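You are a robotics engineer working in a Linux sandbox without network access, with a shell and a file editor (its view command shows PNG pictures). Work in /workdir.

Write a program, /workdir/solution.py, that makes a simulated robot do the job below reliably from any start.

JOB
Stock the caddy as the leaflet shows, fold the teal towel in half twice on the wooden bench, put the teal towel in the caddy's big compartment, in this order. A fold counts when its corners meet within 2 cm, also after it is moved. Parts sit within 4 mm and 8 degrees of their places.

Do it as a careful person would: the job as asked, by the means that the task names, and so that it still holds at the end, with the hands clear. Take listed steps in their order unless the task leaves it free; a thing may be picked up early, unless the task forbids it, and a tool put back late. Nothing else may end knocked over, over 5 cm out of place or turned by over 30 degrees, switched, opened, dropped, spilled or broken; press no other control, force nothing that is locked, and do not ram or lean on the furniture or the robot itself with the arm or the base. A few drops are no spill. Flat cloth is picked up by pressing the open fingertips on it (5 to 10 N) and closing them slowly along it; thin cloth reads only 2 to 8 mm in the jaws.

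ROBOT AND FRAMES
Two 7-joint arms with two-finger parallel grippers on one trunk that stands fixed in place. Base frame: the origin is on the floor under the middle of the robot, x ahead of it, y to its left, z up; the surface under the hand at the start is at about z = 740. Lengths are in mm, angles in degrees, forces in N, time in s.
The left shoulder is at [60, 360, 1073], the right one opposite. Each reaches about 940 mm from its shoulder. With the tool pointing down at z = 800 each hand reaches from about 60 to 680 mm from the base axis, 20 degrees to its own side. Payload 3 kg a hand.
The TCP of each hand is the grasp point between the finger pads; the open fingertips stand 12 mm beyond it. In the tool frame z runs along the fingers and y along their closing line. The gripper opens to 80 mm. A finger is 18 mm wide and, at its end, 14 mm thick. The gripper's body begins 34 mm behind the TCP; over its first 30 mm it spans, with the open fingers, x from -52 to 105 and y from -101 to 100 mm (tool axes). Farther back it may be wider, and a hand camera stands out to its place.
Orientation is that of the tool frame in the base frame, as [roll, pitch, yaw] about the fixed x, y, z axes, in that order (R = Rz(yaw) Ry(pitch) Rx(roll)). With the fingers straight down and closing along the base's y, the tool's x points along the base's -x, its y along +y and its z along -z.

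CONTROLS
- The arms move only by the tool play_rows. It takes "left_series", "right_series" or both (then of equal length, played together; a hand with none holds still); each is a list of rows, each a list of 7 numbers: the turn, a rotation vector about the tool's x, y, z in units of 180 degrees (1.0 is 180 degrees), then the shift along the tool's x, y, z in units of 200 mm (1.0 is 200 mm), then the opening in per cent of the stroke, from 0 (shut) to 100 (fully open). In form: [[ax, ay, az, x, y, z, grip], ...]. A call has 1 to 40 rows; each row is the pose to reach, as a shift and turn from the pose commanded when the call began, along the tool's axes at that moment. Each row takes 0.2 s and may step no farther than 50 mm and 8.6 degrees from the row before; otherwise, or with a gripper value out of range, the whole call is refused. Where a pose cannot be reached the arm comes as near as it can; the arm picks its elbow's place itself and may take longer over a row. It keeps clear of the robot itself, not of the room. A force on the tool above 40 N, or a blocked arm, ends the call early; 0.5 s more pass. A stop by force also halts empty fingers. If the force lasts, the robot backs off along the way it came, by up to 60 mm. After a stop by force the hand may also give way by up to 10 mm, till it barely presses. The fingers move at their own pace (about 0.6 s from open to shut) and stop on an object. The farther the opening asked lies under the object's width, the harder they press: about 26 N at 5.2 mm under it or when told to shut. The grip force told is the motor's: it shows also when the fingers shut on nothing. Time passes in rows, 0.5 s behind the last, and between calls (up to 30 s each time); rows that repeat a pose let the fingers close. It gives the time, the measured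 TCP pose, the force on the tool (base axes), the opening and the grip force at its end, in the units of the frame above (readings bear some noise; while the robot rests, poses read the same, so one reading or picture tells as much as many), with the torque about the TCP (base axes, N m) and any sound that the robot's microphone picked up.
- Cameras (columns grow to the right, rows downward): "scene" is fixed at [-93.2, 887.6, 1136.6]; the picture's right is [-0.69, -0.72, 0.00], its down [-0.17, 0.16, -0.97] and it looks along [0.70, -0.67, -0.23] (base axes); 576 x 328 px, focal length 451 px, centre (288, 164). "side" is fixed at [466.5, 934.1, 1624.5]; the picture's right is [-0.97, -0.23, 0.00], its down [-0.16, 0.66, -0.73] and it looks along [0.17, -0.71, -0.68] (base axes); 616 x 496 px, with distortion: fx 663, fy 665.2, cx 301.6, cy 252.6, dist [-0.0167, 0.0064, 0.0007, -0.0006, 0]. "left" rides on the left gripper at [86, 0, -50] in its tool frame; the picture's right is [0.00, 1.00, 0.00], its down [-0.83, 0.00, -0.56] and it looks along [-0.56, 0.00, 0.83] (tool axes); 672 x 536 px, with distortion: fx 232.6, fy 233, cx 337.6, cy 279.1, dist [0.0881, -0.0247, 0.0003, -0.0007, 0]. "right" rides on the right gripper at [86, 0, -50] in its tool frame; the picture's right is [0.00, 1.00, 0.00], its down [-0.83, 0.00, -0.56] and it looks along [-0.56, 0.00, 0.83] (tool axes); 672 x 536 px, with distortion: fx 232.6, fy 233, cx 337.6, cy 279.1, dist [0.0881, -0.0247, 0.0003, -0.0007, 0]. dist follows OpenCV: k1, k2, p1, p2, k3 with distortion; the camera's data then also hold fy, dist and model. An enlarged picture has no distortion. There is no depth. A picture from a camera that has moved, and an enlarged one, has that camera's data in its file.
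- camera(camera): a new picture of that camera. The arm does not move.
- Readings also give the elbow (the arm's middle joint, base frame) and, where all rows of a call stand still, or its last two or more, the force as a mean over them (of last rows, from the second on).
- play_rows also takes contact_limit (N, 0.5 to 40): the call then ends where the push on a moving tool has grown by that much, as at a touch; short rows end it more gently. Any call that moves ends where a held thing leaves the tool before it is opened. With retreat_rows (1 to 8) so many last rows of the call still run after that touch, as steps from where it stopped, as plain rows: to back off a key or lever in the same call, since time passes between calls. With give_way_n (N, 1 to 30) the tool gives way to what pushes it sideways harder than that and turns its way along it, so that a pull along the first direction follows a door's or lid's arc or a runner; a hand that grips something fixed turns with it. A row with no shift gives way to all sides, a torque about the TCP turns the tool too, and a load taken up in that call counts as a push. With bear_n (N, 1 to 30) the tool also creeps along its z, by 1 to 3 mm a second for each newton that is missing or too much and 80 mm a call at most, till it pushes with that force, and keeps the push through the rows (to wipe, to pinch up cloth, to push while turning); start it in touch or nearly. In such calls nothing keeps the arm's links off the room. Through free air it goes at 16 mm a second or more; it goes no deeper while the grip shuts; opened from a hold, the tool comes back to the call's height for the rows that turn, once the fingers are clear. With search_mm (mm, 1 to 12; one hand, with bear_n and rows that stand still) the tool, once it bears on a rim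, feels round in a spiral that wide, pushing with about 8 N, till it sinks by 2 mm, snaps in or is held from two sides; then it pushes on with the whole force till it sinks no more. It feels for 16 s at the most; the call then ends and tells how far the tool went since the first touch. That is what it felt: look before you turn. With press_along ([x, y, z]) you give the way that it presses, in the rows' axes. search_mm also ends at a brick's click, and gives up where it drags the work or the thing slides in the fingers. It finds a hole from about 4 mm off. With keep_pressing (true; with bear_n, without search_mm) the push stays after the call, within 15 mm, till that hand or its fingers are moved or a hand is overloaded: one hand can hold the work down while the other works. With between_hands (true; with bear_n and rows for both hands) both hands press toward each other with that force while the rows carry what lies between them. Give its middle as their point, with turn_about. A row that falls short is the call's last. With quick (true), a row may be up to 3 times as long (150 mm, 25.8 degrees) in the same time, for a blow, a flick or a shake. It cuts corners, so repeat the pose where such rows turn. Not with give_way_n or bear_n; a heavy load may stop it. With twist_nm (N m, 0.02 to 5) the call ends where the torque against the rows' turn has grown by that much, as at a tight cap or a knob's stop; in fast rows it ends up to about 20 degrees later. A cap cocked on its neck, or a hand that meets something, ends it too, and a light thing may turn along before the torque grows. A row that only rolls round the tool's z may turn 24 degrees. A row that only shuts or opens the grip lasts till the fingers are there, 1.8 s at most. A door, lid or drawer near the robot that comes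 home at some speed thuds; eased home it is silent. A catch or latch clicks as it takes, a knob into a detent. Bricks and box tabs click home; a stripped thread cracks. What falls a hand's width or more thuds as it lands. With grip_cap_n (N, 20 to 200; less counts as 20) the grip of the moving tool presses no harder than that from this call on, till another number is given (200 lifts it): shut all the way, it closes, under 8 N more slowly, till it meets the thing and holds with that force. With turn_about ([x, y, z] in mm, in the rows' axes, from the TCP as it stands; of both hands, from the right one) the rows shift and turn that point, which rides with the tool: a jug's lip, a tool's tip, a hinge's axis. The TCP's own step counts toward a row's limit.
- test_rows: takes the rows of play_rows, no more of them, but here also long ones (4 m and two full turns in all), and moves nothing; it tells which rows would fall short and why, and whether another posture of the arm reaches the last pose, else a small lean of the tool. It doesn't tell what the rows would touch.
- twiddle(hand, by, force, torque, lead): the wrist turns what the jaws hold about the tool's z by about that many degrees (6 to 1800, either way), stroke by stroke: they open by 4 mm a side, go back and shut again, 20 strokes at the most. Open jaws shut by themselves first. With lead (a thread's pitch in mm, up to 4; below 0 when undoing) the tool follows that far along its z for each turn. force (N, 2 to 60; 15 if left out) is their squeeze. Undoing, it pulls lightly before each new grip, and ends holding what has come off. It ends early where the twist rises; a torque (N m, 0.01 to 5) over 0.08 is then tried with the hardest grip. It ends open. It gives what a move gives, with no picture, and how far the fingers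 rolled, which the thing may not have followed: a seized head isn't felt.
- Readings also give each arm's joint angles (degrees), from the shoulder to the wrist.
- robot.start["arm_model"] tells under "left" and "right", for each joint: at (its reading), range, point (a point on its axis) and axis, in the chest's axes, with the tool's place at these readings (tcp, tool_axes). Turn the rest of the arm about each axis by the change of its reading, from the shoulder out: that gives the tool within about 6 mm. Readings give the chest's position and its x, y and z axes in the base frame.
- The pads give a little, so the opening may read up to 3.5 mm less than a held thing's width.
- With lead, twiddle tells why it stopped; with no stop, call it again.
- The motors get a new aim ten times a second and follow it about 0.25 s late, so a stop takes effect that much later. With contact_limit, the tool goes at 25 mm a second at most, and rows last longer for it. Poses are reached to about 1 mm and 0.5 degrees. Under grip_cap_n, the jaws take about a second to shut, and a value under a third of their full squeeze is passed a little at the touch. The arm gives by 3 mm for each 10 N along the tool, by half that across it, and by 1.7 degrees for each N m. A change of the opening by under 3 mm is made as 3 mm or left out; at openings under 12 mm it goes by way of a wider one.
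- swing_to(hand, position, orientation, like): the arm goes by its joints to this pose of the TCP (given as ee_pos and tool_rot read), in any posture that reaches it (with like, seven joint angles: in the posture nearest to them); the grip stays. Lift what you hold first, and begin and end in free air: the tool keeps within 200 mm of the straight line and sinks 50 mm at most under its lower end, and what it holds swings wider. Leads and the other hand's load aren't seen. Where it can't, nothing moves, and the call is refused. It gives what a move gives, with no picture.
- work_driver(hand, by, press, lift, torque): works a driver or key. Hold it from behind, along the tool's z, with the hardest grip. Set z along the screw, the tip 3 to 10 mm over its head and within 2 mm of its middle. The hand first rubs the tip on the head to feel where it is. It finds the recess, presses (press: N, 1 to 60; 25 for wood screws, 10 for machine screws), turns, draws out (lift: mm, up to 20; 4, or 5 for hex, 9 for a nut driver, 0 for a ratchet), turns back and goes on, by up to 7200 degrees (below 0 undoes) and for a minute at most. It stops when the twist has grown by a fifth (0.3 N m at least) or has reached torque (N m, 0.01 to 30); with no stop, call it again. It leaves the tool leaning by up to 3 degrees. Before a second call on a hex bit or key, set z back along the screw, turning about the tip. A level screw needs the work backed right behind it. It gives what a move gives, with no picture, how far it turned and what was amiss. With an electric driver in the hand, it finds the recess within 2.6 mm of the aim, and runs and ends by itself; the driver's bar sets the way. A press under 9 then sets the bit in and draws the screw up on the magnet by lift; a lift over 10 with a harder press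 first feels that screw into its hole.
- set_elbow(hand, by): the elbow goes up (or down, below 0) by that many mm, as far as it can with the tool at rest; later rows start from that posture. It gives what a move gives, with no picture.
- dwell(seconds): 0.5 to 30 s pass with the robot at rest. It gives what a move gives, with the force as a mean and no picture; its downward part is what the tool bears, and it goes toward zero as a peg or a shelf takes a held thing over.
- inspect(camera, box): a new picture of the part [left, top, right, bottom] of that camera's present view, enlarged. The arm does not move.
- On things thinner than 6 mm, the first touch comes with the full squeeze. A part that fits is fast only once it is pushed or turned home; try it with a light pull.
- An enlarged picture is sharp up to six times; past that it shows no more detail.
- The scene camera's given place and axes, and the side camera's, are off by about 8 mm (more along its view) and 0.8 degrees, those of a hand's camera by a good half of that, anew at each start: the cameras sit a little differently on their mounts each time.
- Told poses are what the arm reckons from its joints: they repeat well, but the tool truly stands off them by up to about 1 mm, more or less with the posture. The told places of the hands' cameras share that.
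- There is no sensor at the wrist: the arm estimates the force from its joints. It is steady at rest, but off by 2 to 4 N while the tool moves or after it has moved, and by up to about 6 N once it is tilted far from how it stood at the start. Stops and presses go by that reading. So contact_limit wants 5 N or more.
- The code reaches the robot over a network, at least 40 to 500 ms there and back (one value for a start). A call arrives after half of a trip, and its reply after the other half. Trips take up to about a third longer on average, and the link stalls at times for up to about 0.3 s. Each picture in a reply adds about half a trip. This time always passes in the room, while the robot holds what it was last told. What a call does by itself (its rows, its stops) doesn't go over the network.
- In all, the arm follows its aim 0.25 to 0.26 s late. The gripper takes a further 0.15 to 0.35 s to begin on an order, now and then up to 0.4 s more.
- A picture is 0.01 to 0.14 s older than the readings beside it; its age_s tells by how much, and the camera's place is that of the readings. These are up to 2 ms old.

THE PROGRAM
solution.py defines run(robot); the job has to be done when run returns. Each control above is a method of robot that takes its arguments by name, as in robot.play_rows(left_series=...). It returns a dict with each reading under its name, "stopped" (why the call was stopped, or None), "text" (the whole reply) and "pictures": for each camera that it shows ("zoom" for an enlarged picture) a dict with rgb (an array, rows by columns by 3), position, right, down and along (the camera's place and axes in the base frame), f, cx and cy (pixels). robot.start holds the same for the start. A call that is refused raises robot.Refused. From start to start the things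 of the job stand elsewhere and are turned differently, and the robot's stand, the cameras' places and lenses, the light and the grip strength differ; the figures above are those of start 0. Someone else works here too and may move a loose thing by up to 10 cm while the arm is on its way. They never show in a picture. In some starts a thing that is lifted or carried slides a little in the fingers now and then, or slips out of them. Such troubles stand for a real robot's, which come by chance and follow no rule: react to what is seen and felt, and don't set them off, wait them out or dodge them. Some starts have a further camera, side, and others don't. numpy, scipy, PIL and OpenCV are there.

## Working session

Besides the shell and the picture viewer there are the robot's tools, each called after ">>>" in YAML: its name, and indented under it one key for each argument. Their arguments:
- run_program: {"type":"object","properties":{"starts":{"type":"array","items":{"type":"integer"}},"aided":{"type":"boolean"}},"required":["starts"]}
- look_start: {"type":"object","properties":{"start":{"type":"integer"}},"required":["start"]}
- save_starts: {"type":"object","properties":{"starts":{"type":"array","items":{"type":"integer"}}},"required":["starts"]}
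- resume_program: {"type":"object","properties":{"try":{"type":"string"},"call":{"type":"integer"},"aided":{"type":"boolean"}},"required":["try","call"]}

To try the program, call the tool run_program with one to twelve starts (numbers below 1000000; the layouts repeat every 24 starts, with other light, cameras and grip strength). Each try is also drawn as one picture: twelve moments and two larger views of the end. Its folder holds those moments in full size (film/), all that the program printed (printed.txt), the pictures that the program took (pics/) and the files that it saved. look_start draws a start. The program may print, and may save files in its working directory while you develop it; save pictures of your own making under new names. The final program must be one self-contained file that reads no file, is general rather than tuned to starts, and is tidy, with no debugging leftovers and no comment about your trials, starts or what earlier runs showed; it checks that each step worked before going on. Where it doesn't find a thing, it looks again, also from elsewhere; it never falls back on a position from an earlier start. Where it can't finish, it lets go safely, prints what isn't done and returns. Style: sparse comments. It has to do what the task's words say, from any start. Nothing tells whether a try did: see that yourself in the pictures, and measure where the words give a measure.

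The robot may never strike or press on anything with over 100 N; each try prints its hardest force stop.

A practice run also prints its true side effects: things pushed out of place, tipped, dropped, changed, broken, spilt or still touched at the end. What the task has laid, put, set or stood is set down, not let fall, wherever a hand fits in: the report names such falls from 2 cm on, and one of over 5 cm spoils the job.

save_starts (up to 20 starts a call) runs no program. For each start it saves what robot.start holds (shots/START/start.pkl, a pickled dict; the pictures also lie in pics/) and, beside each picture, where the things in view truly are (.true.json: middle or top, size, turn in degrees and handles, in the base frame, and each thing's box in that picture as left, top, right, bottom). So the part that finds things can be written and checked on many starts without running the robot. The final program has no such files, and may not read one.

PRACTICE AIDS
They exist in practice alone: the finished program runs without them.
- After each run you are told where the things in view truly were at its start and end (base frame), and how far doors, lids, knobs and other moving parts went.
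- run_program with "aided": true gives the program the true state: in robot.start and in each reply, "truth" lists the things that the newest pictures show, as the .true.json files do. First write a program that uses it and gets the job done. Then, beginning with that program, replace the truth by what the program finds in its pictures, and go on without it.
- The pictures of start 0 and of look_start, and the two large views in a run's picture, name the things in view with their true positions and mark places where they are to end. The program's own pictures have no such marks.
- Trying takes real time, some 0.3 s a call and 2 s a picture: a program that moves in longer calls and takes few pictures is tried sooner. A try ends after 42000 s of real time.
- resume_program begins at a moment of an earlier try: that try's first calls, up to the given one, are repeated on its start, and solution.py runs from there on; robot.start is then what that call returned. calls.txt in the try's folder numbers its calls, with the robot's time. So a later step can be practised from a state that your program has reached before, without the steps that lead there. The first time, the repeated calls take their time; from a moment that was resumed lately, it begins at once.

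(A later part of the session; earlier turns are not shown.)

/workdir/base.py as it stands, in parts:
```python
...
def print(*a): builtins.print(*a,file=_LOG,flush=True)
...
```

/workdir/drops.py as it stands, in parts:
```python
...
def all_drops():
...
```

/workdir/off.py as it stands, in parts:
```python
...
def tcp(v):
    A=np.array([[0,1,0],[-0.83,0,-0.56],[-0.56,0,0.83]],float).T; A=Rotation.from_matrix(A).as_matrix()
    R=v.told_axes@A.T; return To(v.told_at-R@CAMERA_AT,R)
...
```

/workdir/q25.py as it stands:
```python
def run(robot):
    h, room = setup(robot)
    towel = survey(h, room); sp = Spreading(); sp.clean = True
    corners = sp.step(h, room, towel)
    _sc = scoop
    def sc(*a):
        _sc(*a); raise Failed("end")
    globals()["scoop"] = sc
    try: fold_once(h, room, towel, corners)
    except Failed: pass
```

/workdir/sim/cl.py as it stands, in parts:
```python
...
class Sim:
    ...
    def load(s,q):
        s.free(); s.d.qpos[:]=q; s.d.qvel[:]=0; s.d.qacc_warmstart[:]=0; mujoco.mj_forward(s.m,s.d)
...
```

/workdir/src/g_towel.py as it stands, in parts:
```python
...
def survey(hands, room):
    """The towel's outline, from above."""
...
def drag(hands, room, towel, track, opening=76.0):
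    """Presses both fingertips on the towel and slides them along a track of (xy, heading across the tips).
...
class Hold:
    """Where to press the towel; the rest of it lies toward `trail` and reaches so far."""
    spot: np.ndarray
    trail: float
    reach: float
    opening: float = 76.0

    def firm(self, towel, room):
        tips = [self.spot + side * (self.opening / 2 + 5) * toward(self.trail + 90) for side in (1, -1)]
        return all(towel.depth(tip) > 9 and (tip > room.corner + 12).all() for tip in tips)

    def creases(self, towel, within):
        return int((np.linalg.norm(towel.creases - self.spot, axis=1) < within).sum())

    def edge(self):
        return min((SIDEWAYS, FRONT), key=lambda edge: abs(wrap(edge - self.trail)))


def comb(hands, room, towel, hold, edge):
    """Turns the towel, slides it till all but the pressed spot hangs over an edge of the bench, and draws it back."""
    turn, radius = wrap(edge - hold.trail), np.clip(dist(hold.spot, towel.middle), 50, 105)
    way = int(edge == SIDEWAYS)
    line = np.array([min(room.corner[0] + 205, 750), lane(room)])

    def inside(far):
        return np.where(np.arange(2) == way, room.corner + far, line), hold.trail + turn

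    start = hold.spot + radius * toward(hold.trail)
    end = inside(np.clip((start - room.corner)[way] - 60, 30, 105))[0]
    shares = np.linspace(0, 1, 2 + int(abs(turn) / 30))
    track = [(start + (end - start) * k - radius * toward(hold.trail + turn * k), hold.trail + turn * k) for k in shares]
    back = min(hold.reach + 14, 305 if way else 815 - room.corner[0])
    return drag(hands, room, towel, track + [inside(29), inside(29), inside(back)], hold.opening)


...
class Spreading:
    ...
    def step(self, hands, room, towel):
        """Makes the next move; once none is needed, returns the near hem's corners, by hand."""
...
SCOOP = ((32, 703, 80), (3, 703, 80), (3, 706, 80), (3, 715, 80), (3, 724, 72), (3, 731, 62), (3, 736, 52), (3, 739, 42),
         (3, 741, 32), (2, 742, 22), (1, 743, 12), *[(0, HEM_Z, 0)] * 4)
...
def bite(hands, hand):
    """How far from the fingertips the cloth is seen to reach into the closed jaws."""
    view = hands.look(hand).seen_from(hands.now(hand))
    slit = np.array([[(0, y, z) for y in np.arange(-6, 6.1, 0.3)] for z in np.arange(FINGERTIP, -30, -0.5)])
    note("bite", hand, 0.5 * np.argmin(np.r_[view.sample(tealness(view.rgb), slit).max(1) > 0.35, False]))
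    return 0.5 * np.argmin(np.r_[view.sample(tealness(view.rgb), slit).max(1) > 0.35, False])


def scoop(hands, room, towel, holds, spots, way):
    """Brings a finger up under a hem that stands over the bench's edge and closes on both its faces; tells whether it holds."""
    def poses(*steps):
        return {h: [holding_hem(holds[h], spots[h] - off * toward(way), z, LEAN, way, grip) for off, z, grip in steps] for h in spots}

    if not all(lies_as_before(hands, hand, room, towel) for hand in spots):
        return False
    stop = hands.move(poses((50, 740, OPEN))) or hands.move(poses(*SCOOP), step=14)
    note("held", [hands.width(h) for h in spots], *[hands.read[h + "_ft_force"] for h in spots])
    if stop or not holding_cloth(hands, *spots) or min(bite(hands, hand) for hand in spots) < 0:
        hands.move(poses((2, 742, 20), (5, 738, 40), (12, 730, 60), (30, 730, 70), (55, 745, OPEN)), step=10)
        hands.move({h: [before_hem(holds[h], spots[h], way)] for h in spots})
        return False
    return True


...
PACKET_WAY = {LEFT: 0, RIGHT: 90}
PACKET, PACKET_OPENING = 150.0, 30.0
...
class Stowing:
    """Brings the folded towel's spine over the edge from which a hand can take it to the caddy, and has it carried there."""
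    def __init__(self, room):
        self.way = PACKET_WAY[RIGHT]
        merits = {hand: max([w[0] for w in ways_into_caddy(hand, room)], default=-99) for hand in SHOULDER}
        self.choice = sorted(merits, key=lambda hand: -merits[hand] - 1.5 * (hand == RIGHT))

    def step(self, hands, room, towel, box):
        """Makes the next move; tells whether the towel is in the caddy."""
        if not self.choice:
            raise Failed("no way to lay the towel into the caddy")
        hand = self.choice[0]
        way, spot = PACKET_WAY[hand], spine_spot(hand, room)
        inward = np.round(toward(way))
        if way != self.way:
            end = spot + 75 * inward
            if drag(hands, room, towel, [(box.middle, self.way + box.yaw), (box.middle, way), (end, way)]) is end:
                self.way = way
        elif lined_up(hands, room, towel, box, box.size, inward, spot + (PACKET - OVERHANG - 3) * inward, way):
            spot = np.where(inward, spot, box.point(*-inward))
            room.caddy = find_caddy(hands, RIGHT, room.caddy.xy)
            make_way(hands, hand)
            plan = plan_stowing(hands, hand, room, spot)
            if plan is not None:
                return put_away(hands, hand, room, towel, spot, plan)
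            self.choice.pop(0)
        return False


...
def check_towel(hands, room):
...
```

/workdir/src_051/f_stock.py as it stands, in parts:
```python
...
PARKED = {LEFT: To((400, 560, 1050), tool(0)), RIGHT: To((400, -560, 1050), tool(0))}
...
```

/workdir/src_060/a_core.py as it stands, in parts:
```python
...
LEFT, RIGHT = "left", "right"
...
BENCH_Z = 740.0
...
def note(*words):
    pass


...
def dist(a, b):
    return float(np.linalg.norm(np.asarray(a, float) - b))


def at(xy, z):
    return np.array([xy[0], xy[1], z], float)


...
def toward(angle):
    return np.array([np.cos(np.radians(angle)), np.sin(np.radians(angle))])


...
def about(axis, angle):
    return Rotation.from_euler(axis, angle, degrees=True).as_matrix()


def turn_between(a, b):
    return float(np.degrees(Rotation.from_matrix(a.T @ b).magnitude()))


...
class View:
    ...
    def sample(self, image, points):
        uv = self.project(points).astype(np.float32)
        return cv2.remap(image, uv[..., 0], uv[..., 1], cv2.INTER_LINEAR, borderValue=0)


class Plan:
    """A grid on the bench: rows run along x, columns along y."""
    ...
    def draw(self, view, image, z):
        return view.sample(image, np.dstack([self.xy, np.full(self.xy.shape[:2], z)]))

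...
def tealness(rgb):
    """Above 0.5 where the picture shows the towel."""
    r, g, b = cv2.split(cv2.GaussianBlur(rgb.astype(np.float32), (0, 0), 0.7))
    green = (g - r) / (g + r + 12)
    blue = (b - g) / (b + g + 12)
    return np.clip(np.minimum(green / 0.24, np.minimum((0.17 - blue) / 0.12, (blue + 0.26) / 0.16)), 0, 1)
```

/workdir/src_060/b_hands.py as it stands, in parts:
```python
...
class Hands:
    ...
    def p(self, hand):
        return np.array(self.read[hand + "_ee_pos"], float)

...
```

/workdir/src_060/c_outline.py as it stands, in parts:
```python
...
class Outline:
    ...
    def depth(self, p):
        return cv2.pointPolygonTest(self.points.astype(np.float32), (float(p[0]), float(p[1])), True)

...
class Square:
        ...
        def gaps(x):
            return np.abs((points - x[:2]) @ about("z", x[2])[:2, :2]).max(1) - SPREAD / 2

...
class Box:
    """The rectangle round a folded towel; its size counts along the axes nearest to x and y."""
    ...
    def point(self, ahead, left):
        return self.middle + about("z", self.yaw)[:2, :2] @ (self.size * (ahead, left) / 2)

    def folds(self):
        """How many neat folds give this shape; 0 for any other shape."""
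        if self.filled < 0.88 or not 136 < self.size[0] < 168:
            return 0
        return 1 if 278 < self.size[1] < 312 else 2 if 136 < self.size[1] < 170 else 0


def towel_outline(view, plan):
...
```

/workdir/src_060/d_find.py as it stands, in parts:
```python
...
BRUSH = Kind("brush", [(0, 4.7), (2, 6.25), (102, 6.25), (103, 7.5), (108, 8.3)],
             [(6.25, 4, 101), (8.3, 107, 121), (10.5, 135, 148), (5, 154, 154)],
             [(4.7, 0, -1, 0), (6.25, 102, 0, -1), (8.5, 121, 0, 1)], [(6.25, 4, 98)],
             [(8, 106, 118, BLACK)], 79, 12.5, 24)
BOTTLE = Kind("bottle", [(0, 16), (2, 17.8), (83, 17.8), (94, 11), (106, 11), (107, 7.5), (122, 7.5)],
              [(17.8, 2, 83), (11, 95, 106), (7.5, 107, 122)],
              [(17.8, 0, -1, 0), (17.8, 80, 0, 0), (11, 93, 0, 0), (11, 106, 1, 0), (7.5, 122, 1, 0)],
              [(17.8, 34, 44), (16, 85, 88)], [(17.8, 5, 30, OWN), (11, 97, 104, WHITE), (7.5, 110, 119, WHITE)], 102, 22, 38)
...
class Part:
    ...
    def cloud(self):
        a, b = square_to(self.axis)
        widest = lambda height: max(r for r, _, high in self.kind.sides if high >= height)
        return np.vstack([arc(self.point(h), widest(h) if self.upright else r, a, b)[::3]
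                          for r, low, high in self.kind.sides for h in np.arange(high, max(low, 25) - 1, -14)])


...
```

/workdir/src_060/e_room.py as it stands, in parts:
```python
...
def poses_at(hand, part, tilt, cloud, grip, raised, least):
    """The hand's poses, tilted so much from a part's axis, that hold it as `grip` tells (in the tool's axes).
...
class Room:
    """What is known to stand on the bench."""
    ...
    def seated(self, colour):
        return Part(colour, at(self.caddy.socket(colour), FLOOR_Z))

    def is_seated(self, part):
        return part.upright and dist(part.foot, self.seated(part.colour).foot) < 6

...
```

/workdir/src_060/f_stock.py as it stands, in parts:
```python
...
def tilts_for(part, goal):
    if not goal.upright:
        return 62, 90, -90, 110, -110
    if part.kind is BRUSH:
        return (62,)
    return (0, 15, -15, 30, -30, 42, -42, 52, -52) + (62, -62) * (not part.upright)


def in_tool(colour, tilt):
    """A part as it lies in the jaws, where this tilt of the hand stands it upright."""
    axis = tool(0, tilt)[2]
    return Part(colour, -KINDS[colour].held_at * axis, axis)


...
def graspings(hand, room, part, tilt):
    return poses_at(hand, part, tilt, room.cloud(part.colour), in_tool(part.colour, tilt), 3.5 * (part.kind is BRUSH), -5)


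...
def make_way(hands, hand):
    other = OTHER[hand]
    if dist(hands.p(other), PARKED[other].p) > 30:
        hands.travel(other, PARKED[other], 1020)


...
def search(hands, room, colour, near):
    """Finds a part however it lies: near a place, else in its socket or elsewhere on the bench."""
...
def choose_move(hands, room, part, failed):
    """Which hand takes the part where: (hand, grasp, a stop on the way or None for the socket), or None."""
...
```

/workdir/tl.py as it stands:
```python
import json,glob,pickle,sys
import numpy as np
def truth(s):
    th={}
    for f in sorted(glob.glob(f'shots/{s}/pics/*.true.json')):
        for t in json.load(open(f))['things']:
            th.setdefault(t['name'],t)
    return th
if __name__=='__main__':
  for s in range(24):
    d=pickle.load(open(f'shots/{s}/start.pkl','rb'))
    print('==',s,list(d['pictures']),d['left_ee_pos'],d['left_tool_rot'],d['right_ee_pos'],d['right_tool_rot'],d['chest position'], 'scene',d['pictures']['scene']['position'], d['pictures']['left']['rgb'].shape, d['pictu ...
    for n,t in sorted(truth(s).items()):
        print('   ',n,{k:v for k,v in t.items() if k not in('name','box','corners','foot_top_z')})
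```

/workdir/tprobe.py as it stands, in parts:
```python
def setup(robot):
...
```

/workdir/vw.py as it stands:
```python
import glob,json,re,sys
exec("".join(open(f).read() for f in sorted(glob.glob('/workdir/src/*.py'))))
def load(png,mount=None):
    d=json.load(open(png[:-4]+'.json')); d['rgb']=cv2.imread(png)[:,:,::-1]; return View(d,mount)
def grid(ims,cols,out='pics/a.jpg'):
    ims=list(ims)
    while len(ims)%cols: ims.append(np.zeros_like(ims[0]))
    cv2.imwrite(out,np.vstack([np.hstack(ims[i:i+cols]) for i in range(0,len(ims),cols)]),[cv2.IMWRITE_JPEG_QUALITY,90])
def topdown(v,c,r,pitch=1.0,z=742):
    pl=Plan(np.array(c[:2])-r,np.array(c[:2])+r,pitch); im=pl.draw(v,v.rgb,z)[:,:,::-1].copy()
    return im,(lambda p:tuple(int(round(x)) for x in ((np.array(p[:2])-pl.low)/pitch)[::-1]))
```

>>> resume_program:
  try: "060_start101"
  call: 305
  aided: true

```text
start 101: the program ran to its end; ended at 589 s after 13 calls; force stops 0; side effects: kit towel is still touched; picture: runs/063_start101/film.png
truly, at the start (base frame, mm): grey caddy middle [735.0, -21.0, 762.0], turned -162.0 degrees; green brush middle [652.0, 275.0, 758.0], turned -90.0 degrees; red brush middle [652.0, 235.0, 758.0], turned -90.0 degrees; yellow brush middle [652.0, 195.0, 758.0], turned -90.0 degrees; orange bottle middle [821.0, 390.0, 801.0], turned 63.0 degrees; blue bottle middle [858.0, 201.0, 805.0], turned -90.0 degrees; purple jar middle [784.0, 199.0, 768.0], turned -90.0 degrees; pink jar middle [784.0, 271.0, 768.0], turned -90.0 degrees; teal towel middle [709.0, -463.0, 763.0], its own corners [[725.0, -443.0, 741.0], [760.0, -536.0, 741.0], [735.0, -499.0, 793.0], [600.0, -396.0, 741.0]], 26% lying open; wooden bench top [930.0, 0.0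, 740.0], turned -90.0 degrees; caddy's big compartment top [759.0, 16.0, 744.0], turned -162.0 degrees; white drying tray middle [730.0, 235.0, 749.0], turned -90.0 degrees
truly, at the end (base frame, mm): grey caddy middle [717.0, -19.0, 762.0], turned -161.0 degrees; green brush middle [708.0, -135.0, 821.0], turned -164.0 degrees; red brush middle [794.0, -106.0, 821.0], turned -150.0 degrees; yellow brush middle [751.0, -121.0, 821.0], turned -152.0 degrees; orange bottle middle [648.0, -157.0, 805.0], turned 27.0 degrees; blue bottle middle [854.0, -86.0, 805.0], turned -110.0 degrees; purple jar middle [621.0, -74.0, 768.0], turned -52.0 degrees; pink jar middle [589.0, 18.0, 768.0], turned -179.0 degrees; teal towel middle [643.0, -418.0, 742.0], its own corners [[504.0, -563.0, 768.0], [503.0, -277.0, 768.0], [788.0, -271.0, 741.0], [790.0, -562.0, 741.0]], 99% lying open; wooden bench top [930.0, 0.0, 740.0], turned -90.0 degrees; caddy's big compartment top [741.0, 18.0, 744.0], turned -161.0 degrees
```

```bash
cd /workdir; cut -c1-150 runs/063_start101/log.txt | sed -n 10,30p
```

```text
  9 581.4 as before right 560 100.0
 11 588.4 held [1.9,2.2] [-2.2,1,3] [3.3,0,7.9]
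 12 588.4   TRUTH left [[-16,57,768],[-17,343,768],[268,349,741],[270,58,741]] top 768.0 open 0.99
 12 588.4 bite left 30.5
 13 588.4   TRUTH right [[-16,57,768],[-17,343,768],[268,349,741],[270,58,741]] top 768.0 open 0.99
 13 588.4 bite right 29.0
```

```bash
cd /workdir
cat > t_f2.py <<'EOF'
exec(open('/workdir/off.py').read())
def ridges(v,o):
    plan=Plan(o.points.min(0),o.points.max(0),1.0)
    light=np.log(plan.draw(v,v.rgb[...,:2].sum(2,np.float32),BENCH_Z+6)+10)
    mask=np.zeros(light.shape,np.uint8); cv2.fillPoly(mask,[((o.points-plan.low)[:,::-1]).astype(np.int32)],1)
    inner=ndimage.distance_transform_edt(np.pad(mask,1))[1:-1,1:-1]>24
    g=ndimage.gaussian_gradient_magnitude(light,2.5)*100
    return [int((g[inner]>t).sum()) for t in (0.6,0.9,1.2)]
for run in sorted(glob.glob('runs/056_*')+glob.glob('runs/060_*')):
    L=open(run+'/log.txt').read()
    m=re.search(r'(\d+) +\S+ FOLD2\n *(\d+)',L)
    if not m: continue
    n=int(m.group(2)); calls=open(run+'/calls.txt').read().splitlines()
    k=sum('camera' in c for c in calls[:n])
    fs=sorted(f for f in glob.glob(run+'/pics/*.png') if not f.split('/')[-1].startswith('000'))
    ms=re.findall(r'mount (\[.*?\])',L); out=[]
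    for f in fs[k-1:]:
        v=load(f,np.array(eval(ms[0])))
        if 'right' not in f or abs(tcp(v).p[2]-1026)>3: continue
        o=towel_outline(v,Plan((400,-700),(1000,400),1.0))
        if o is None or Box(o).folds()!=2: continue
        out.append((sum(o.depth(c)>24 for c in o.creases),ridges(v,o)))
    print(run[5:],out)
EOF
python3 t_f2.py
```

```text
056_start49 [(0, [163, 6, 0]), (0, [226, 0, 0]), (0, [134, 0, 0])]
056_start52 [(35, [5874, 3858, 3092]), (38, [5779, 3865, 2933])]
056_start54 [(4, [2041, 719, 229]), (0, [301, 4, 0]), (0, [352, 0, 0])]
056_start55 [(0, [156, 0, 0]), (0, [48, 0, 0]), (0, [70, 0, 0])]
056_start56 [(0, [328, 0, 0]), (0, [208, 0, 0])]
056_start57 [(0, [553, 39, 0]), (0, [196, 0, 0]), (0, [210, 0, 0])]
056_start58 [(0, [126, 0, 0]), (0, [31, 0, 0])]
056_start60 [(0, [669, 9, 0]), (0, [240, 2, 0]), (0, [557, 20, 0])]
056_start62 [(0, [52, 0, 0]), (0, [13, 0, 0])]
060_start101 [(0, [101, 0, 0]), (0, [108, 0, 0]), (0, [192, 0, 0]), (0, [184, 0, 0]), (0, [33, 0, 0]), (0, [46, 0, 0])]
060_start107 [(4, [1975, 735, 236]), (0, [493, 21, 0])]
060_start109 []
060_start111 [(0, [776, 36, 0]), (1, [1052, 224, 22])]
060_start114 [(0, [522, 0, 0]), (0, [363, 14, 0])]
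060_start115 [(0, [304, 5, 0]), (0, [424, 31, 0]), (0, [342, 0, 0])]
060_start116 [(10, [3473, 1937, 1239]), (15, [3526, 2254, 1684]), (18, [3370, 2206, 1670])]
060_start118 [(0, [359, 33, 0]), (0, [288, 38, 0]), (0, [313, 15, 0])]
060_start119 [(0, [480, 24, 0]), (0, [467, 48, 0])]
060_start96 [(0, [544, 0, 0]), (0, [466, 0, 0]), (0, [557, 0, 0])]
060_start99 [(0, [365, 14, 0]), (0, [359, 8, 0])]
```

```bash
cd /workdir && ls runs/060_start96/pics/*.png | tail -4; python3 - <<'EOF'
import cv2,glob,numpy as np
ims=[]
for r in ('060_start96','060_start118'):
    fs=sorted(glob.glob(f'runs/{r}/pics/*_left.png'))
    for f in fs[-3:]:
        im=cv2.imread(f); ims.append(im[20:480,106:566])
cv2.imwrite('pics/a.jpg',np.vstack([np.hstack(ims[:3]),np.hstack(ims[3:])]))
EOF
tail -12 runs/060_start96/log.txt | cut -c1-160
```

```text
runs/060_start96/pics/337_left.png
runs/060_start96/pics/343_left.png
runs/060_start96/pics/346_left.png
runs/060_start96/pics/352_left.png
291 472.1 caddy votes 5.8
292 478.4 ways left [11.7,10.9,10.8,9.8,8.9]
293 478.4 stow left 0 11.7 [710,185,779] 0.0 0.3 0.3
295 488.9   TRUTH left [[125,319,741],[114,324,747],[125,321,745],[122,321,742]] top 755.0 open 0.27
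295 488.9 as before left 279 100.0
297 495.0 held [4.6] [1.9,-0.7,3.1]
300 505.3   TRUTH left [[163,397,954],[136,377,960],[144,372,953],[156,382,956]] top 1110.0 open 0.08
300 505.3 over caddy [-0.8,-1.4] 19.6 3.8
303 514.7   TRUTH left [[227,537,745],[199,538,750],[211,533,749],[221,536,746]] top 813.0 open 0.21
308 526.5   TRUTH left [[227,537,745],[204,541,750],[212,533,748],[221,536,746]] top 767.0 open 0.28
308 526.5 in compartment [-94.6,-82.6] [50.7,64.3] [144,143] 22.6
309 528.1 GAPS [6,10,11,16,18,24]
```

View /workdir/pics/a.jpg

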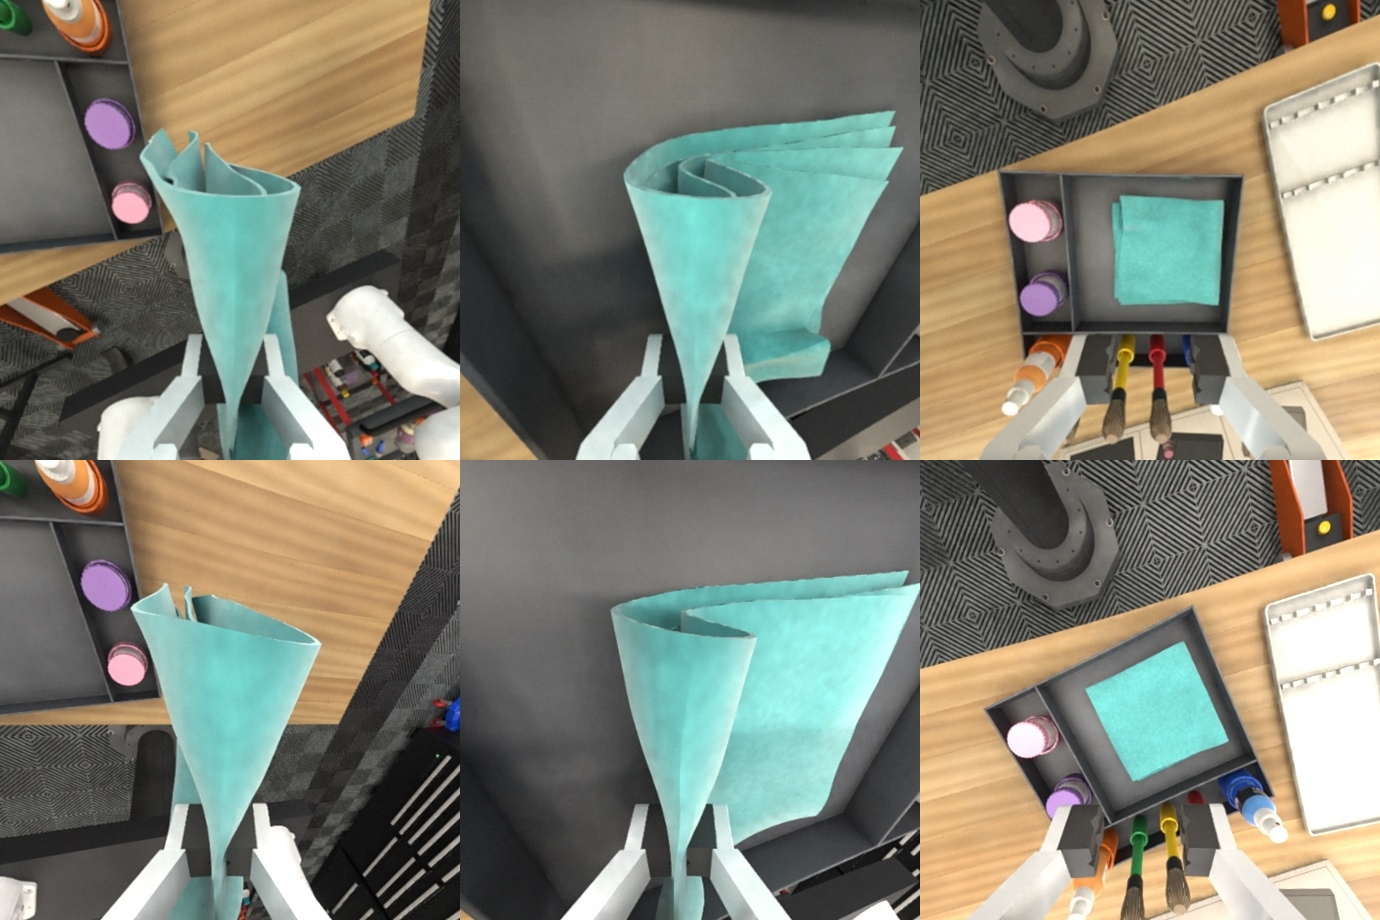

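```bash
cd /workdir && python3 - <<'EOF'
p='src/g_towel.py'; s=open(p).read()
s=s.replace('''    note("bite", hand, 0.5 * np.argmin(np.r_[view.sample(tealness(view.rgb), slit).max(1) > 0.35, False]))
    return 0.5 * np.argmin(np.r_[view.sample(tealness(view.rgb), slit).max(1) > 0.35, False])
''','''    cloth = view.sample(tealness(view.rgb), slit).max(1) > 0.35
    note("bite", hand, 0.5 * np.argmin(np.r_[cloth, False]))
    return 0.5 * np.argmin(np.r_[cloth, False])
''')
s=s.replace("or min(bite(hands, hand) for hand in spots) < 0:","or min(bite(hands, hand) for hand in spots) < 18 * (len(spots) - 1):")
s=s.replace('''        self.way = PACKET_WAY[RIGHT]
''','''        self.way, self.combs = PACKET_WAY[RIGHT], 0
''')
s=s.replace('''        if way != self.way:
            end = spot + 75 * inward
            if drag(hands, room, towel, [(box.middle, self.way + box.yaw), (box.middle, way), (end, way)]) is end:
                self.way = way
''','''        if self.combs < 2 and sum(towel.depth(crease) > 24 for crease in towel.creases) > 4:
            # a corner that has fallen back over the top drops out once it hangs
            hold = Hold(box.middle - 40 * toward(self.way + box.yaw), self.way + box.yaw, PACKET)
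            if dist(comb(hands, room, towel, hold, hold.edge()), hold.spot) > 1:
                self.way, self.combs = hold.edge(), self.combs + 1
        elif way != self.way:
            end = spot + 75 * inward
            if drag(hands, room, towel, [(box.middle, a) for a in np.linspace(self.way + box.yaw, way, 3)] + [(end, way)]) is end:
                self.way = way
''')
open(p,'w').write(s)
EOF
cat > q26.py <<'EOF'
def run(robot):
    h, room = setup(robot)
    import inspect
    src = open(__file__).read() if False else None
    stowing = Stowing(room)
    try:
        for _ in range(12):
            make_way(h, RIGHT); towel = survey(h, room); box = Box(towel); note("folds", box.folds(), box.size, "creases", sum(towel.depth(c) > 24 for c in towel.creases))
            if stowing.step(h, room, towel, box): break
        check_towel(h, room); gaps(h)
    except (Failed, robot.Refused) as e:
        note("FAILED", e); print("FAILED", e)
EOF
./tb.sh q26.py; cat t_d9.py; ls t_d*.py; (python3 t_d9.py > t_d9.out 2>&1 &) 
```

```text
exec(open('drops.py').read())
class H:
    def p(s,h): return PARKED[h].p
    def now(s,h): return PARKED[h]
    def can(s,*a): return True
T=truth(0); print({k:v for k,v in T['red brush'].items() if k!='box'})
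for s in range(int(sys.argv[1]),24,2):
    T=truth(s); room=Room(np.array([525.,-500]),Caddy(T['grey caddy']['centre'],T['grey caddy']['yaw']))
    for c,k in KINDS.items():
        t=T[c+' '+k.name]; ce=np.array(t['centre'])
        if k is BRUSH:
            ax=at(toward(BY if 0 else 0),0); ax=at(toward(t.get('yaw',0)*0+T['steel tray']['yaw'] if 0 else 0),0)
            room.parts[c]=Part(c,ce-77*ax,ax)
        else: room.parts[c]=Part(c,at(ce,743))
    caddy=room.caddy
    o={pull: outlook(room, Caddy(caddy.xy-(pull,0),caddy.yaw)) for pull in (0,20,36)}
    pull=min(p for p,sc in o.items() if sc>min(max(o.values())-1,3)); room.caddy=Caddy(caddy.xy-(pull,0),caddy.yaw)
    out=[]
    for c in stocking_order(room.caddy):
        part=room.parts[c]; m=choose_move(H(),room,part,[])
        if m is None: out.append(c[0]+':NONE')
        else:
            t=round(tilt_of(part.carried(m[1],TOOL))); g=graspings(m[0],room,part,t)
            out.append('%s:%s%d/%d%s%s'%(c[:2],m[0][0],t,g[0][0],'' if abs(m[1].R[2,1])<.02 else '~','' if m[2] is None else 'R' if m[2].upright else 'L'))
        room.stocked.append(c)
    print(s,pull,' '.join(out))
t_d0.py
t_d1.py
t_d2.py
t_d3.py
t_d4.py
t_d5.py
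t_d6.py
t_d7.py
t_d8.py
t_d9.py
```

>>> resume_program:
  try: "060_start116"
  call: 282
  aided: true

```text
start 116: the program ran to its end; ended at 634 s after 59 calls; force stops 0; side effects: none; picture: runs/064_start116/film.png
truly, at the start (base frame, mm): grey caddy middle [748.0, 154.0, 762.0], turned -124.0 degrees; green brush middle [652.0, 475.0, 758.0], turned -90.0 degrees; red brush middle [652.0, 435.0, 758.0], turned -90.0 degrees; yellow brush middle [652.0, 395.0, 758.0], turned -90.0 degrees; orange bottle middle [855.0, 454.0, 805.0], turned -99.0 degrees; blue bottle middle [858.0, 401.0, 805.0], turned -90.0 degrees; purple jar middle [784.0, 399.0, 768.0], turned -90.0 degrees; pink jar middle [784.0, 471.0, 768.0], turned -90.0 degrees; teal towel middle [675.0, -214.0, 759.0], its own corners [[693.0, -212.0, 741.0], [728.0, -285.0, 741.0], [655.0, -281.0, 775.0], [610.0, -79.0, 741.0]], 32% lying open; wooden bench top [930.0, 200.0, 740.0], turned -90.0 degrees; caddy's big compartment top [744.0, 199.0, 744.0], turned -124.0 degrees
truly, at the end (base frame, mm): grey caddy middle [748.0, 154.0, 762.0], turned -124.0 degrees; green brush middle [812.0, 58.0, 821.0], turned -130.0 degrees; red brush middle [862.0, 133.0, 821.0], turned -142.0 degrees; yellow brush middle [837.0, 95.0, 821.0], turned -118.0 degrees; orange bottle middle [779.0, 6.0, 805.0], turned -79.0 degrees; blue bottle middle [896.0, 186.0, 805.0], turned 139.0 degrees; purple jar middle [705.0, 54.0, 768.0], turned -100.0 degrees; pink jar middle [625.0, 107.0, 768.0], turned -150.0 degrees; teal towel middle [731.0, 187.0, 748.0], its own corners [[701.0, 279.0, 745.0], [701.0, 279.0, 750.0], [708.0, 285.0, 750.0], [709.0, 279.0, 746.0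]], 27% lying open; wooden bench top [930.0, 200.0, 740.0], turned -90.0 degrees; caddy's big compartment top [744.0, 199.0, 744.0], turned -124.0 degrees; white drying tray middle [730.0, 435.0, 749.0], turned -90.0 degrees; caddy leaflet middle [1063.0, 181.0, 873.0], turned -90.0 degrees
```

```bash
cd /workdir; cut -c1-150 runs/064_start116/log.txt | grep -v " test " | head -50; head -60 t_d9.out | cut -c1-170
```

```text
  1 512.4   TRUTH scene [[565,-151,741],[636,-226,753],[565,-145,747],[564,-155,742]] top 763.0 open 0.26
  1 512.4 f 715.5 715.5
  1 512.4 ways left [10.8,9.1,8.8,8.8,8.8]
  1 512.4 ways right []
  3 517.8   TRUTH right [[45,269,741],[116,194,753],[45,275,747],[44,265,742]] top 763.0 open 0.26
  3 517.8 folds 2 [152,153] creases 12
  8 525.6   TRUTH right [[45,269,741],[116,194,752],[45,275,747],[44,265,742]] top 761.0 open 0.26
  8 525.6 drag 9.0 [89.4,0] [[113,160,89],[164,180,180]] z 754.6 True
 12 539.9   TRUTH right [[52,113,741],[131,182,752],[48,114,745],[55,115,743]] top 761.0 open 0.27
 12 539.9 folds 2 [153,150] creases 10
 17 544.8   TRUTH right [[52,113,741],[131,182,751],[48,114,745],[56,115,743]] top 760.0 open 0.27
 17 544.8 drag 10.0 [-2.7,0] [[166,181,177],[164,180,180]] z 754.7 True
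 21 552.5   TRUTH right [[52,106,741],[128,179,752],[49,107,745],[54,108,743]] top 761.0 open 0.28
 21 552.5 folds 2 [152,150] creases 17
 26 562.6   TRUTH right [[52,106,741],[130,179,747],[49,107,745],[55,108,743]] top 759.0 open 0.28
 26 562.6 drag 8.0 [180,0] [[123,180,180],[76,250,0]] z 754.6 True
 30 574.2   TRUTH right [[146,326,741],[71,250,749],[149,325,745],[144,323,743]] top 758.0 open 0.27
 30 574.2 folds 2 [153,153] creases 11
 30 574.2 box [75,252] 1.7 [153,153] 95.9 way [-23.7,-4.6]
 35 579.4   TRUTH right [[146,326,741],[71,250,746],[149,325,745],[144,324,743]] top 758.0 open 0.27
 35 579.4 drag 10.0 [1.7,0] [[75,252,2],[51,250,0]] z 755.0 True
 39 583.8   TRUTH right [[124,324,741],[48,248,749],[127,323,745],[121,322,743]] top 758.0 open 0.27
 39 583.8 folds 2 [151,154] creases 12
 39 583.8 box [54,252] 2.5 [151,154] 95.4 way [-1.4,-5.1]
 41 586.8   TRUTH right [[124,324,741],[48,248,749],[127,323,745],[121,322,743]] top 758.0 open 0.27
 41 586.8 caddy votes 5.8
 42 592.2 ways left [10.8,9.1,8.8,8.8,8.8]
 43 592.2 stow left 0 10.8 [717,160,780] -180.0 0.3 0.1
 45 602.1   TRUTH left [[124,324,741],[48,248,749],[127,323,745],[121,322,743]] top 758.0 open 0.27
 45 602.1 as before left 280 100.0
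 47 608.2 held [5.5] [0.9,0.9,6.1]
 48 608.2   TRUTH left [[113,325,741],[38,249,750],[116,324,746],[111,323,743]] top 774.0 open 0.26
 48 608.2 bite left 39.0
 51 618.5   TRUTH left [[240,752,955],[244,790,969],[244,774,954],[247,755,955]] top 1104.0 open 0.09
 51 618.5 over caddy [0.4,0] 22.5 4.6
 54 626.8   TRUTH left [[181,699,745],[183,701,750],[188,705,750],[189,699,746]] top 801.0 open 0.21
 59 633.7   TRUTH left [[181,699,745],[181,699,750],[188,705,750],[189,699,746]] top 759.0 open 0.27
 59 633.7 in compartment [-49.9,-82.8] [97.3,67.4] [140,145] 22.2
 59 633.7 GAPS [5,7,8,9,9,10]
{'name': 'red brush', 'centre': [652.0, 385.0, 758.0], 'size': [21.0, 21.0, 154.0], 'yaw': -90.0, 'tilt': 90, 'foot_top_z': [748.0, 769.0]}
Traceback (most recent call last):
  File "/workdir/t_d9.py", line 7, in <module>
    for s in range(int(sys.argv[1]),24,2):
                       ~~~~~~~~^^^
IndexError: list index out of range
```

```bash
cd /workdir && python3 - <<'EOF'
p='src/g_towel.py'; s=open(p).read()
s=s.replace('''    """Where to press the towel; the rest of it lies toward `trail` and reaches so far."""
    spot: np.ndarray
    trail: float
    reach: float
    opening: float = 76.0
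''','''    """Where to press the towel; the rest of it lies toward `trail` and reaches so far. It may come within `brink` of an edge."""
    spot: np.ndarray
    trail: float
    reach: float
    opening: float = 76.0
    brink: float = 29.0
''')
s=s.replace("track + [inside(29), inside(29), inside(back)]","track + [inside(hold.brink)] * 3 + [inside(back)]")
s=s.replace("Hold(box.middle - 40 * toward(self.way + box.yaw), self.way + box.yaw, PACKET)","Hold(box.middle - 58 * toward(self.way + box.yaw), self.way + box.yaw, PACKET, brink=14)")
open(p,'w').write(s)
EOF
cat > q26.py <<'EOF'
def run(robot):
    h, room = setup(robot)
    stowing = Stowing(room)
    for k in range(3):
        make_way(h, RIGHT); towel = survey(h, room); box = Box(towel); n = sum(towel.depth(c) > 24 for c in towel.creases); note("folds", box.folds(), box.size, "creases", n)
        if n < 5 or k == 2: break
        stowing.step(h, room, towel, box)
    gaps(h)
EOF
./tb.sh q26.py; cat drops.py | head -40; cat t_d8.py | head -40
```

```text
exec(open('/workdir/off.py').read())
def mkview(d):
    v=View.__new__(View); v.__dict__.update(d); v.known_slopes={}; v.rgb=np.ascontiguousarray(v.rgb[...,:3].astype(np.uint8)); return v
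def all_drops():
    out=[]
    for f in sorted(glob.glob('runs/057_*/drops.pkl'),key=lambda f:int(f.split('start')[1].split('/')[0])):
        for d in pickle.load(open(f,'rb')):
            d['run']=f.split('start')[1].split('/')[0]
            for k in ('first','second'):
                d[k+'_poses']=[To(p,R) for _,p,R in d[k]]; d[k]=[mkview(v) for v,_,_ in d[k]]
            d['caddy']=Caddy(*d['caddy']); out.append(d)
    return out
def label(im,t): cv2.putText(im,t,(3,14),0,.5,(0,0,255),1,cv2.LINE_AA); return im
exec(open('drops.py').read())
import time
D=all_drops()
class H:
    def p(s,h): return PARKED[h].p
    def now(s,h): return PARKED[h]
    def can(s,*a): return True
for i,d in enumerate(D):
    if i not in (0,3,12,17,23,24,34,35,36,2,9,31): continue
    c=d['colour']; part=Part(c,*pickle.load(open(f'/tmp/loc{i}.pkl','rb')))
    room=Room(d['corner'],d['caddy']); room.stocked=d['stocked']; room.parts={k:Part(k,*v) for k,v in d['parts'].items()}
    t0=time.time(); m=choose_move(H(),room,part,[])
    print(i,c,m and (m[0],round(tilt_of(part.carried(m[1],TOOL))),m[1].R[2].round(2),m[2] and m[2].axis.round(1)),'%.0fs'%(time.time()-t0))
```

>>> resume_program:
  try: "060_start116"
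  call: 282
  aided: true

```text
start 116: the program ran to its end; ended at 541 s after 12 calls; force stops 0; side effects: none; picture: runs/065_start116/film.png
truly, at the start (base frame, mm): grey caddy middle [748.0, 154.0, 762.0], turned -124.0 degrees; green brush middle [652.0, 475.0, 758.0], turned -90.0 degrees; red brush middle [652.0, 435.0, 758.0], turned -90.0 degrees; yellow brush middle [652.0, 395.0, 758.0], turned -90.0 degrees; orange bottle middle [855.0, 454.0, 805.0], turned -99.0 degrees; blue bottle middle [858.0, 401.0, 805.0], turned -90.0 degrees; purple jar middle [784.0, 399.0, 768.0], turned -90.0 degrees; pink jar middle [784.0, 471.0, 768.0], turned -90.0 degrees; teal towel middle [675.0, -214.0, 759.0], its own corners [[693.0, -212.0, 741.0], [728.0, -285.0, 741.0], [655.0, -281.0, 775.0], [610.0, -79.0, 741.0]], 32% lying open; wooden bench top [930.0, 200.0, 740.0], turned -90.0 degrees; caddy's big compartment top [744.0, 199.0, 744.0], turned -124.0 degrees
truly, at the end (base frame, mm): grey caddy middle [748.0, 154.0, 762.0], turned -124.0 degrees; green brush middle [812.0, 58.0, 821.0], turned -130.0 degrees; red brush middle [862.0, 133.0, 821.0], turned -142.0 degrees; yellow brush middle [837.0, 95.0, 821.0], turned -118.0 degrees; orange bottle middle [779.0, 6.0, 805.0], turned -79.0 degrees; blue bottle middle [896.0, 186.0, 805.0], turned 139.0 degrees; purple jar middle [705.0, 54.0, 768.0], turned -100.0 degrees; pink jar middle [625.0, 107.0, 768.0], turned -150.0 degrees; teal towel middle [623.0, -244.0, 743.0], its own corners [[555.0, -315.0, 741.0], [563.0, -318.0, 746.0], [552.0, -312.0, 746.0], [557.0, -313.0, 743.0]], 27% lying open; wooden bench top [930.0, 200.0, 740.0], turned -90.0 degrees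; caddy's big compartment top [744.0, 199.0, 744.0], turned -124.0 degrees
```

```bash
cd /workdir; cut -c1-150 runs/065_start116/log.txt | grep -v " test " | head -50
```

```text
  1 512.4   TRUTH scene [[565,-151,741],[636,-226,753],[565,-145,747],[564,-155,742]] top 763.0 open 0.26
  1 512.4 f 715.5 715.5
  1 512.4 ways left [10.8,9.1,8.8,8.8,8.8]
  1 512.4 ways right []
  3 517.7   TRUTH right [[45,269,741],[116,194,753],[45,275,747],[44,265,742]] top 763.0 open 0.26
  3 517.7 folds 2 [153,154] creases 9
  8 525.6   TRUTH right [[45,269,741],[115,194,753],[44,275,747],[44,265,742]] top 762.0 open 0.26
  8 525.6 drag 9.0 [89.9,0] [[113,142,90],[164,180,180]] z 756.4 True
 12 540.5   TRUTH right [[35,105,741],[43,102,746],[32,108,746],[37,107,743]] top 758.0 open 0.27
 12 540.5 folds 2 [153,151] creases 1
 12 540.5 GAPS [3,6,7,8,10,13]
```

```bash
cd /workdir
python3 - <<'EOF'
p='src/f_stock.py'; s=open(p).read()
s=s.replace('''    return poses_at(hand, part, tilt, room.cloud(part.colour), in_tool(part.colour, tilt), 3.5 * (part.kind is BRUSH), -5)''','''    raised = 3.5 * (part.kind is BRUSH or part.kind is BOTTLE and part.upright)
    return poses_at(hand, part, tilt, room.cloud(part.colour), in_tool(part.colour, tilt), raised, -5)''')
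open(p,'w').write(s)
EOF
ls /tmp/loc*.pkl | wc -l; cat > t_d10.py <<'EOF'
exec(open('drops.py').read())
import time
D=all_drops()
class H:
    def p(s,h): return PARKED[h].p
    def now(s,h): return PARKED[h]
    def can(s,*a): return True
for i,d in enumerate(D):
    if i%2!=int(sys.argv[1]): continue
    c=d['colour']; part=Part(c,*pickle.load(open(f'/tmp/loc{i}.pkl','rb')))
    room=Room(d['corner'],d['caddy']); room.stocked=d['stocked']; room.parts={k:Part(k,*v) for k,v in d['parts'].items()}
    if room.is_seated(part): print(i,c,'seated'); continue
    t0=time.time(); m=choose_move(H(),room,part,[]); Rc=about('z',room.caddy.yaw)
    g=m and max((s for t in tilts_for(part,m[2] or room.seated(c)) for s,w in graspings(m[0],room,part,t) if turn_between(w.R,m[1].R)<1),default=None)
    print(i,c,'at',((part.point(part.kind.held_at)-at(room.caddy.xy,0))@Rc).round(),'axis',(part.axis@Rc).round(1),'x',int(part.foot[0]),m and (m[0],round(g,1),m[2] and ('stand' if m[2].upright else 'lay')),'%.0fs'%(time.time()-t0),flush=True)
EOF
(python3 t_d10.py 0 > o0.txt 2>&1 &); python3 t_d10.py 1 > o1.txt 2>&1; sleep 20; cat o0.txt o1.txt | sort -n | cut -c1-130
```

```text
45
0 green at [ -2. 173. 771.] axis [ 0.6  0.8 -0.3] x 829 None 0s
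1 red at [-69.  31. 771.] axis [-0.1 -1.  -0.2] x 830 ('left', np.float64(11.4), None) 0s
2 blue at [-166.  -32.  760.] axis [ 0. -1.  0.] x 831 ('left', np.float64(1.2), None) 0s
3 pink at [-332.   58.  766.] axis [-0.4  0.9  0. ] x 834 ('left', np.float64(11.1), 'lay') 1s
4 yellow at [ -57. -192.  768.] axis [0.2 0.9 0.3] x 610 ('left', np.float64(14.0), None) 0s
5 pink at [118. -85. 792.] axis [ 0.3 -0.4  0.9] x 668 ('left', np.float64(8.2), None) 2s
6 yellow at [269.  16. 760.] axis [-0.4 -0.9 -0.1] x 578 ('left', np.float64(14.0), None) 0s
7 blue at [ 215. -164.  845.] axis [0. 0. 1.] x 844 ('left', np.float64(11.3), None) 1s
8 pink at [ 238. -109.  835.] axis [ 0. -0.  1.] x 785 ('left', np.float64(14.0), None) 2s
9 red at [ -22. -262.  759.] axis [-0.9  0.3 -0. ] x 573 ('left', np.float64(7.6), None) 0s
10 green at [ -32. -299.  759.] axis [-0.9  0.3 -0. ] x 572 ('left', np.float64(7.2), None) 0s
11 orange at [  80. -203.  760.] axis [ 1.  -0.3 -0. ] x 679 ('left', np.float64(9.5), None) 0s
12 pink at [ -81. -166.  754.] axis [-0.2 -0.4 -0.9] x 738 ('left', np.float64(4.1), 'lay') 3s
13 green at [ 98. 330. 758.] axis [ 0.9 -0.4 -0. ] x 574 ('left', np.float64(7.7), None) 0s
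14 red at [-88.  19. 768.] axis [-0.5 -0.9 -0.2] x 628 ('left', np.float64(7.6), None) 0s
15 blue seated
16 purple at [122.  38. 786.] axis [0.5 0.7 0.5] x 798 ('left', np.float64(1.6), None) 1s
17 red at [-157.  -71.  749.] axis [-0.  1.  0.] x 673 ('left', np.float64(4.1), 'lay') 0s
18 orange seated
19 purple seated
20 pink at [ 25. -69. 786.] axis [0. 0. 1.] x 684 ('left', np.float64(14.0), None) 2s
21 yellow seated
22 blue at [318.  -8. 845.] axis [0. 0. 1.] x 862 ('left', np.float64(13.5), None) 1s
23 pink at [383.  37. 766.] axis [1.  0.3 0.1] x 839 ('left', np.float64(9.9), None) 1s
24 yellow at [  2. 162. 772.] axis [ 0.5  0.8 -0.3] x 789 None 0s
25 orange at [ 37. 199. 759.] axis [ 0.9 -0.3  0. ] x 917 None 1s
26 purple at [ 91.  30. 790.] axis [-0.5  0.3  0.8] x 741 ('left', np.float64(5.7), None) 2s
27 pink at [-272.  145.  786.] axis [0. 0. 1.] x 786 ('left', np.float64(14.0), None) 1s
28 green at [ 84. 132. 780.] axis [-0.5 -0.9  0.1] x 827 ('left', np.float64(0.6), None) 0s
29 red seated
30 blue at [-74. 167. 758.] axis [-1. -0.  0.] x 735 ('left', np.float64(-1.8), None) 0s
31 pink at [-81.  13. 786.] axis [0. 0. 1.] x 647 ('right', np.float64(14.0), None) 2s
32 purple at [ 93. 270. 786.] axis [0. 0. 1.] x 787 ('left', np.float64(14.0), 'stand') 3s
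33 red at [256. -12. 750.] axis [-0.6 -0.8  0. ] x 525 ('left', np.float64(1.6), None) 0s
34 green at [-75.  12. 754.] axis [-0.7 -0.7  0. ] x 690 ('right', np.float64(8.9), 'lay') 1s
35 orange at [121. -65. 774.] axis [-0.1 -1.  -0.1] x 635 ('left', np.float64(-3.9), None) 0s
36 pink at [  81. -111.  778.] axis [-1.   0.  -0.1] x 760 ('left', np.float64(0.2), 'lay') 3s
37 purple at [202. -76. 763.] axis [0.9 0.5 0. ] x 725 ('left', np.float64(12.5), None) 1s
38 red at [-65. 161. 749.] axis [1.  0.2 0. ] x 946 None 0s
39 green at [ 22. -27. 753.] axis [0.6 0.8 0. ] x 684 ('left', np.float64(0.6), None) 0s
40 orange at [-13.  55. 845.] axis [0. 0. 1.] x 802 ('left', np.float64(14.0), None) 2s
41 yellow at [ 46. 223. 751.] axis [ 0.9  0.4 -0. ] x 888 None 0s
42 orange at [-383.  206.  845.] axis [0. 0. 1.] x 826 ('left', np.float64(14.0), None) 1s
43 purple seated
44 pink at [118. -66. 792.] axis [0.4 0.3 0.9] x 633 ('left', np.float64(7.8), None) 2s
```

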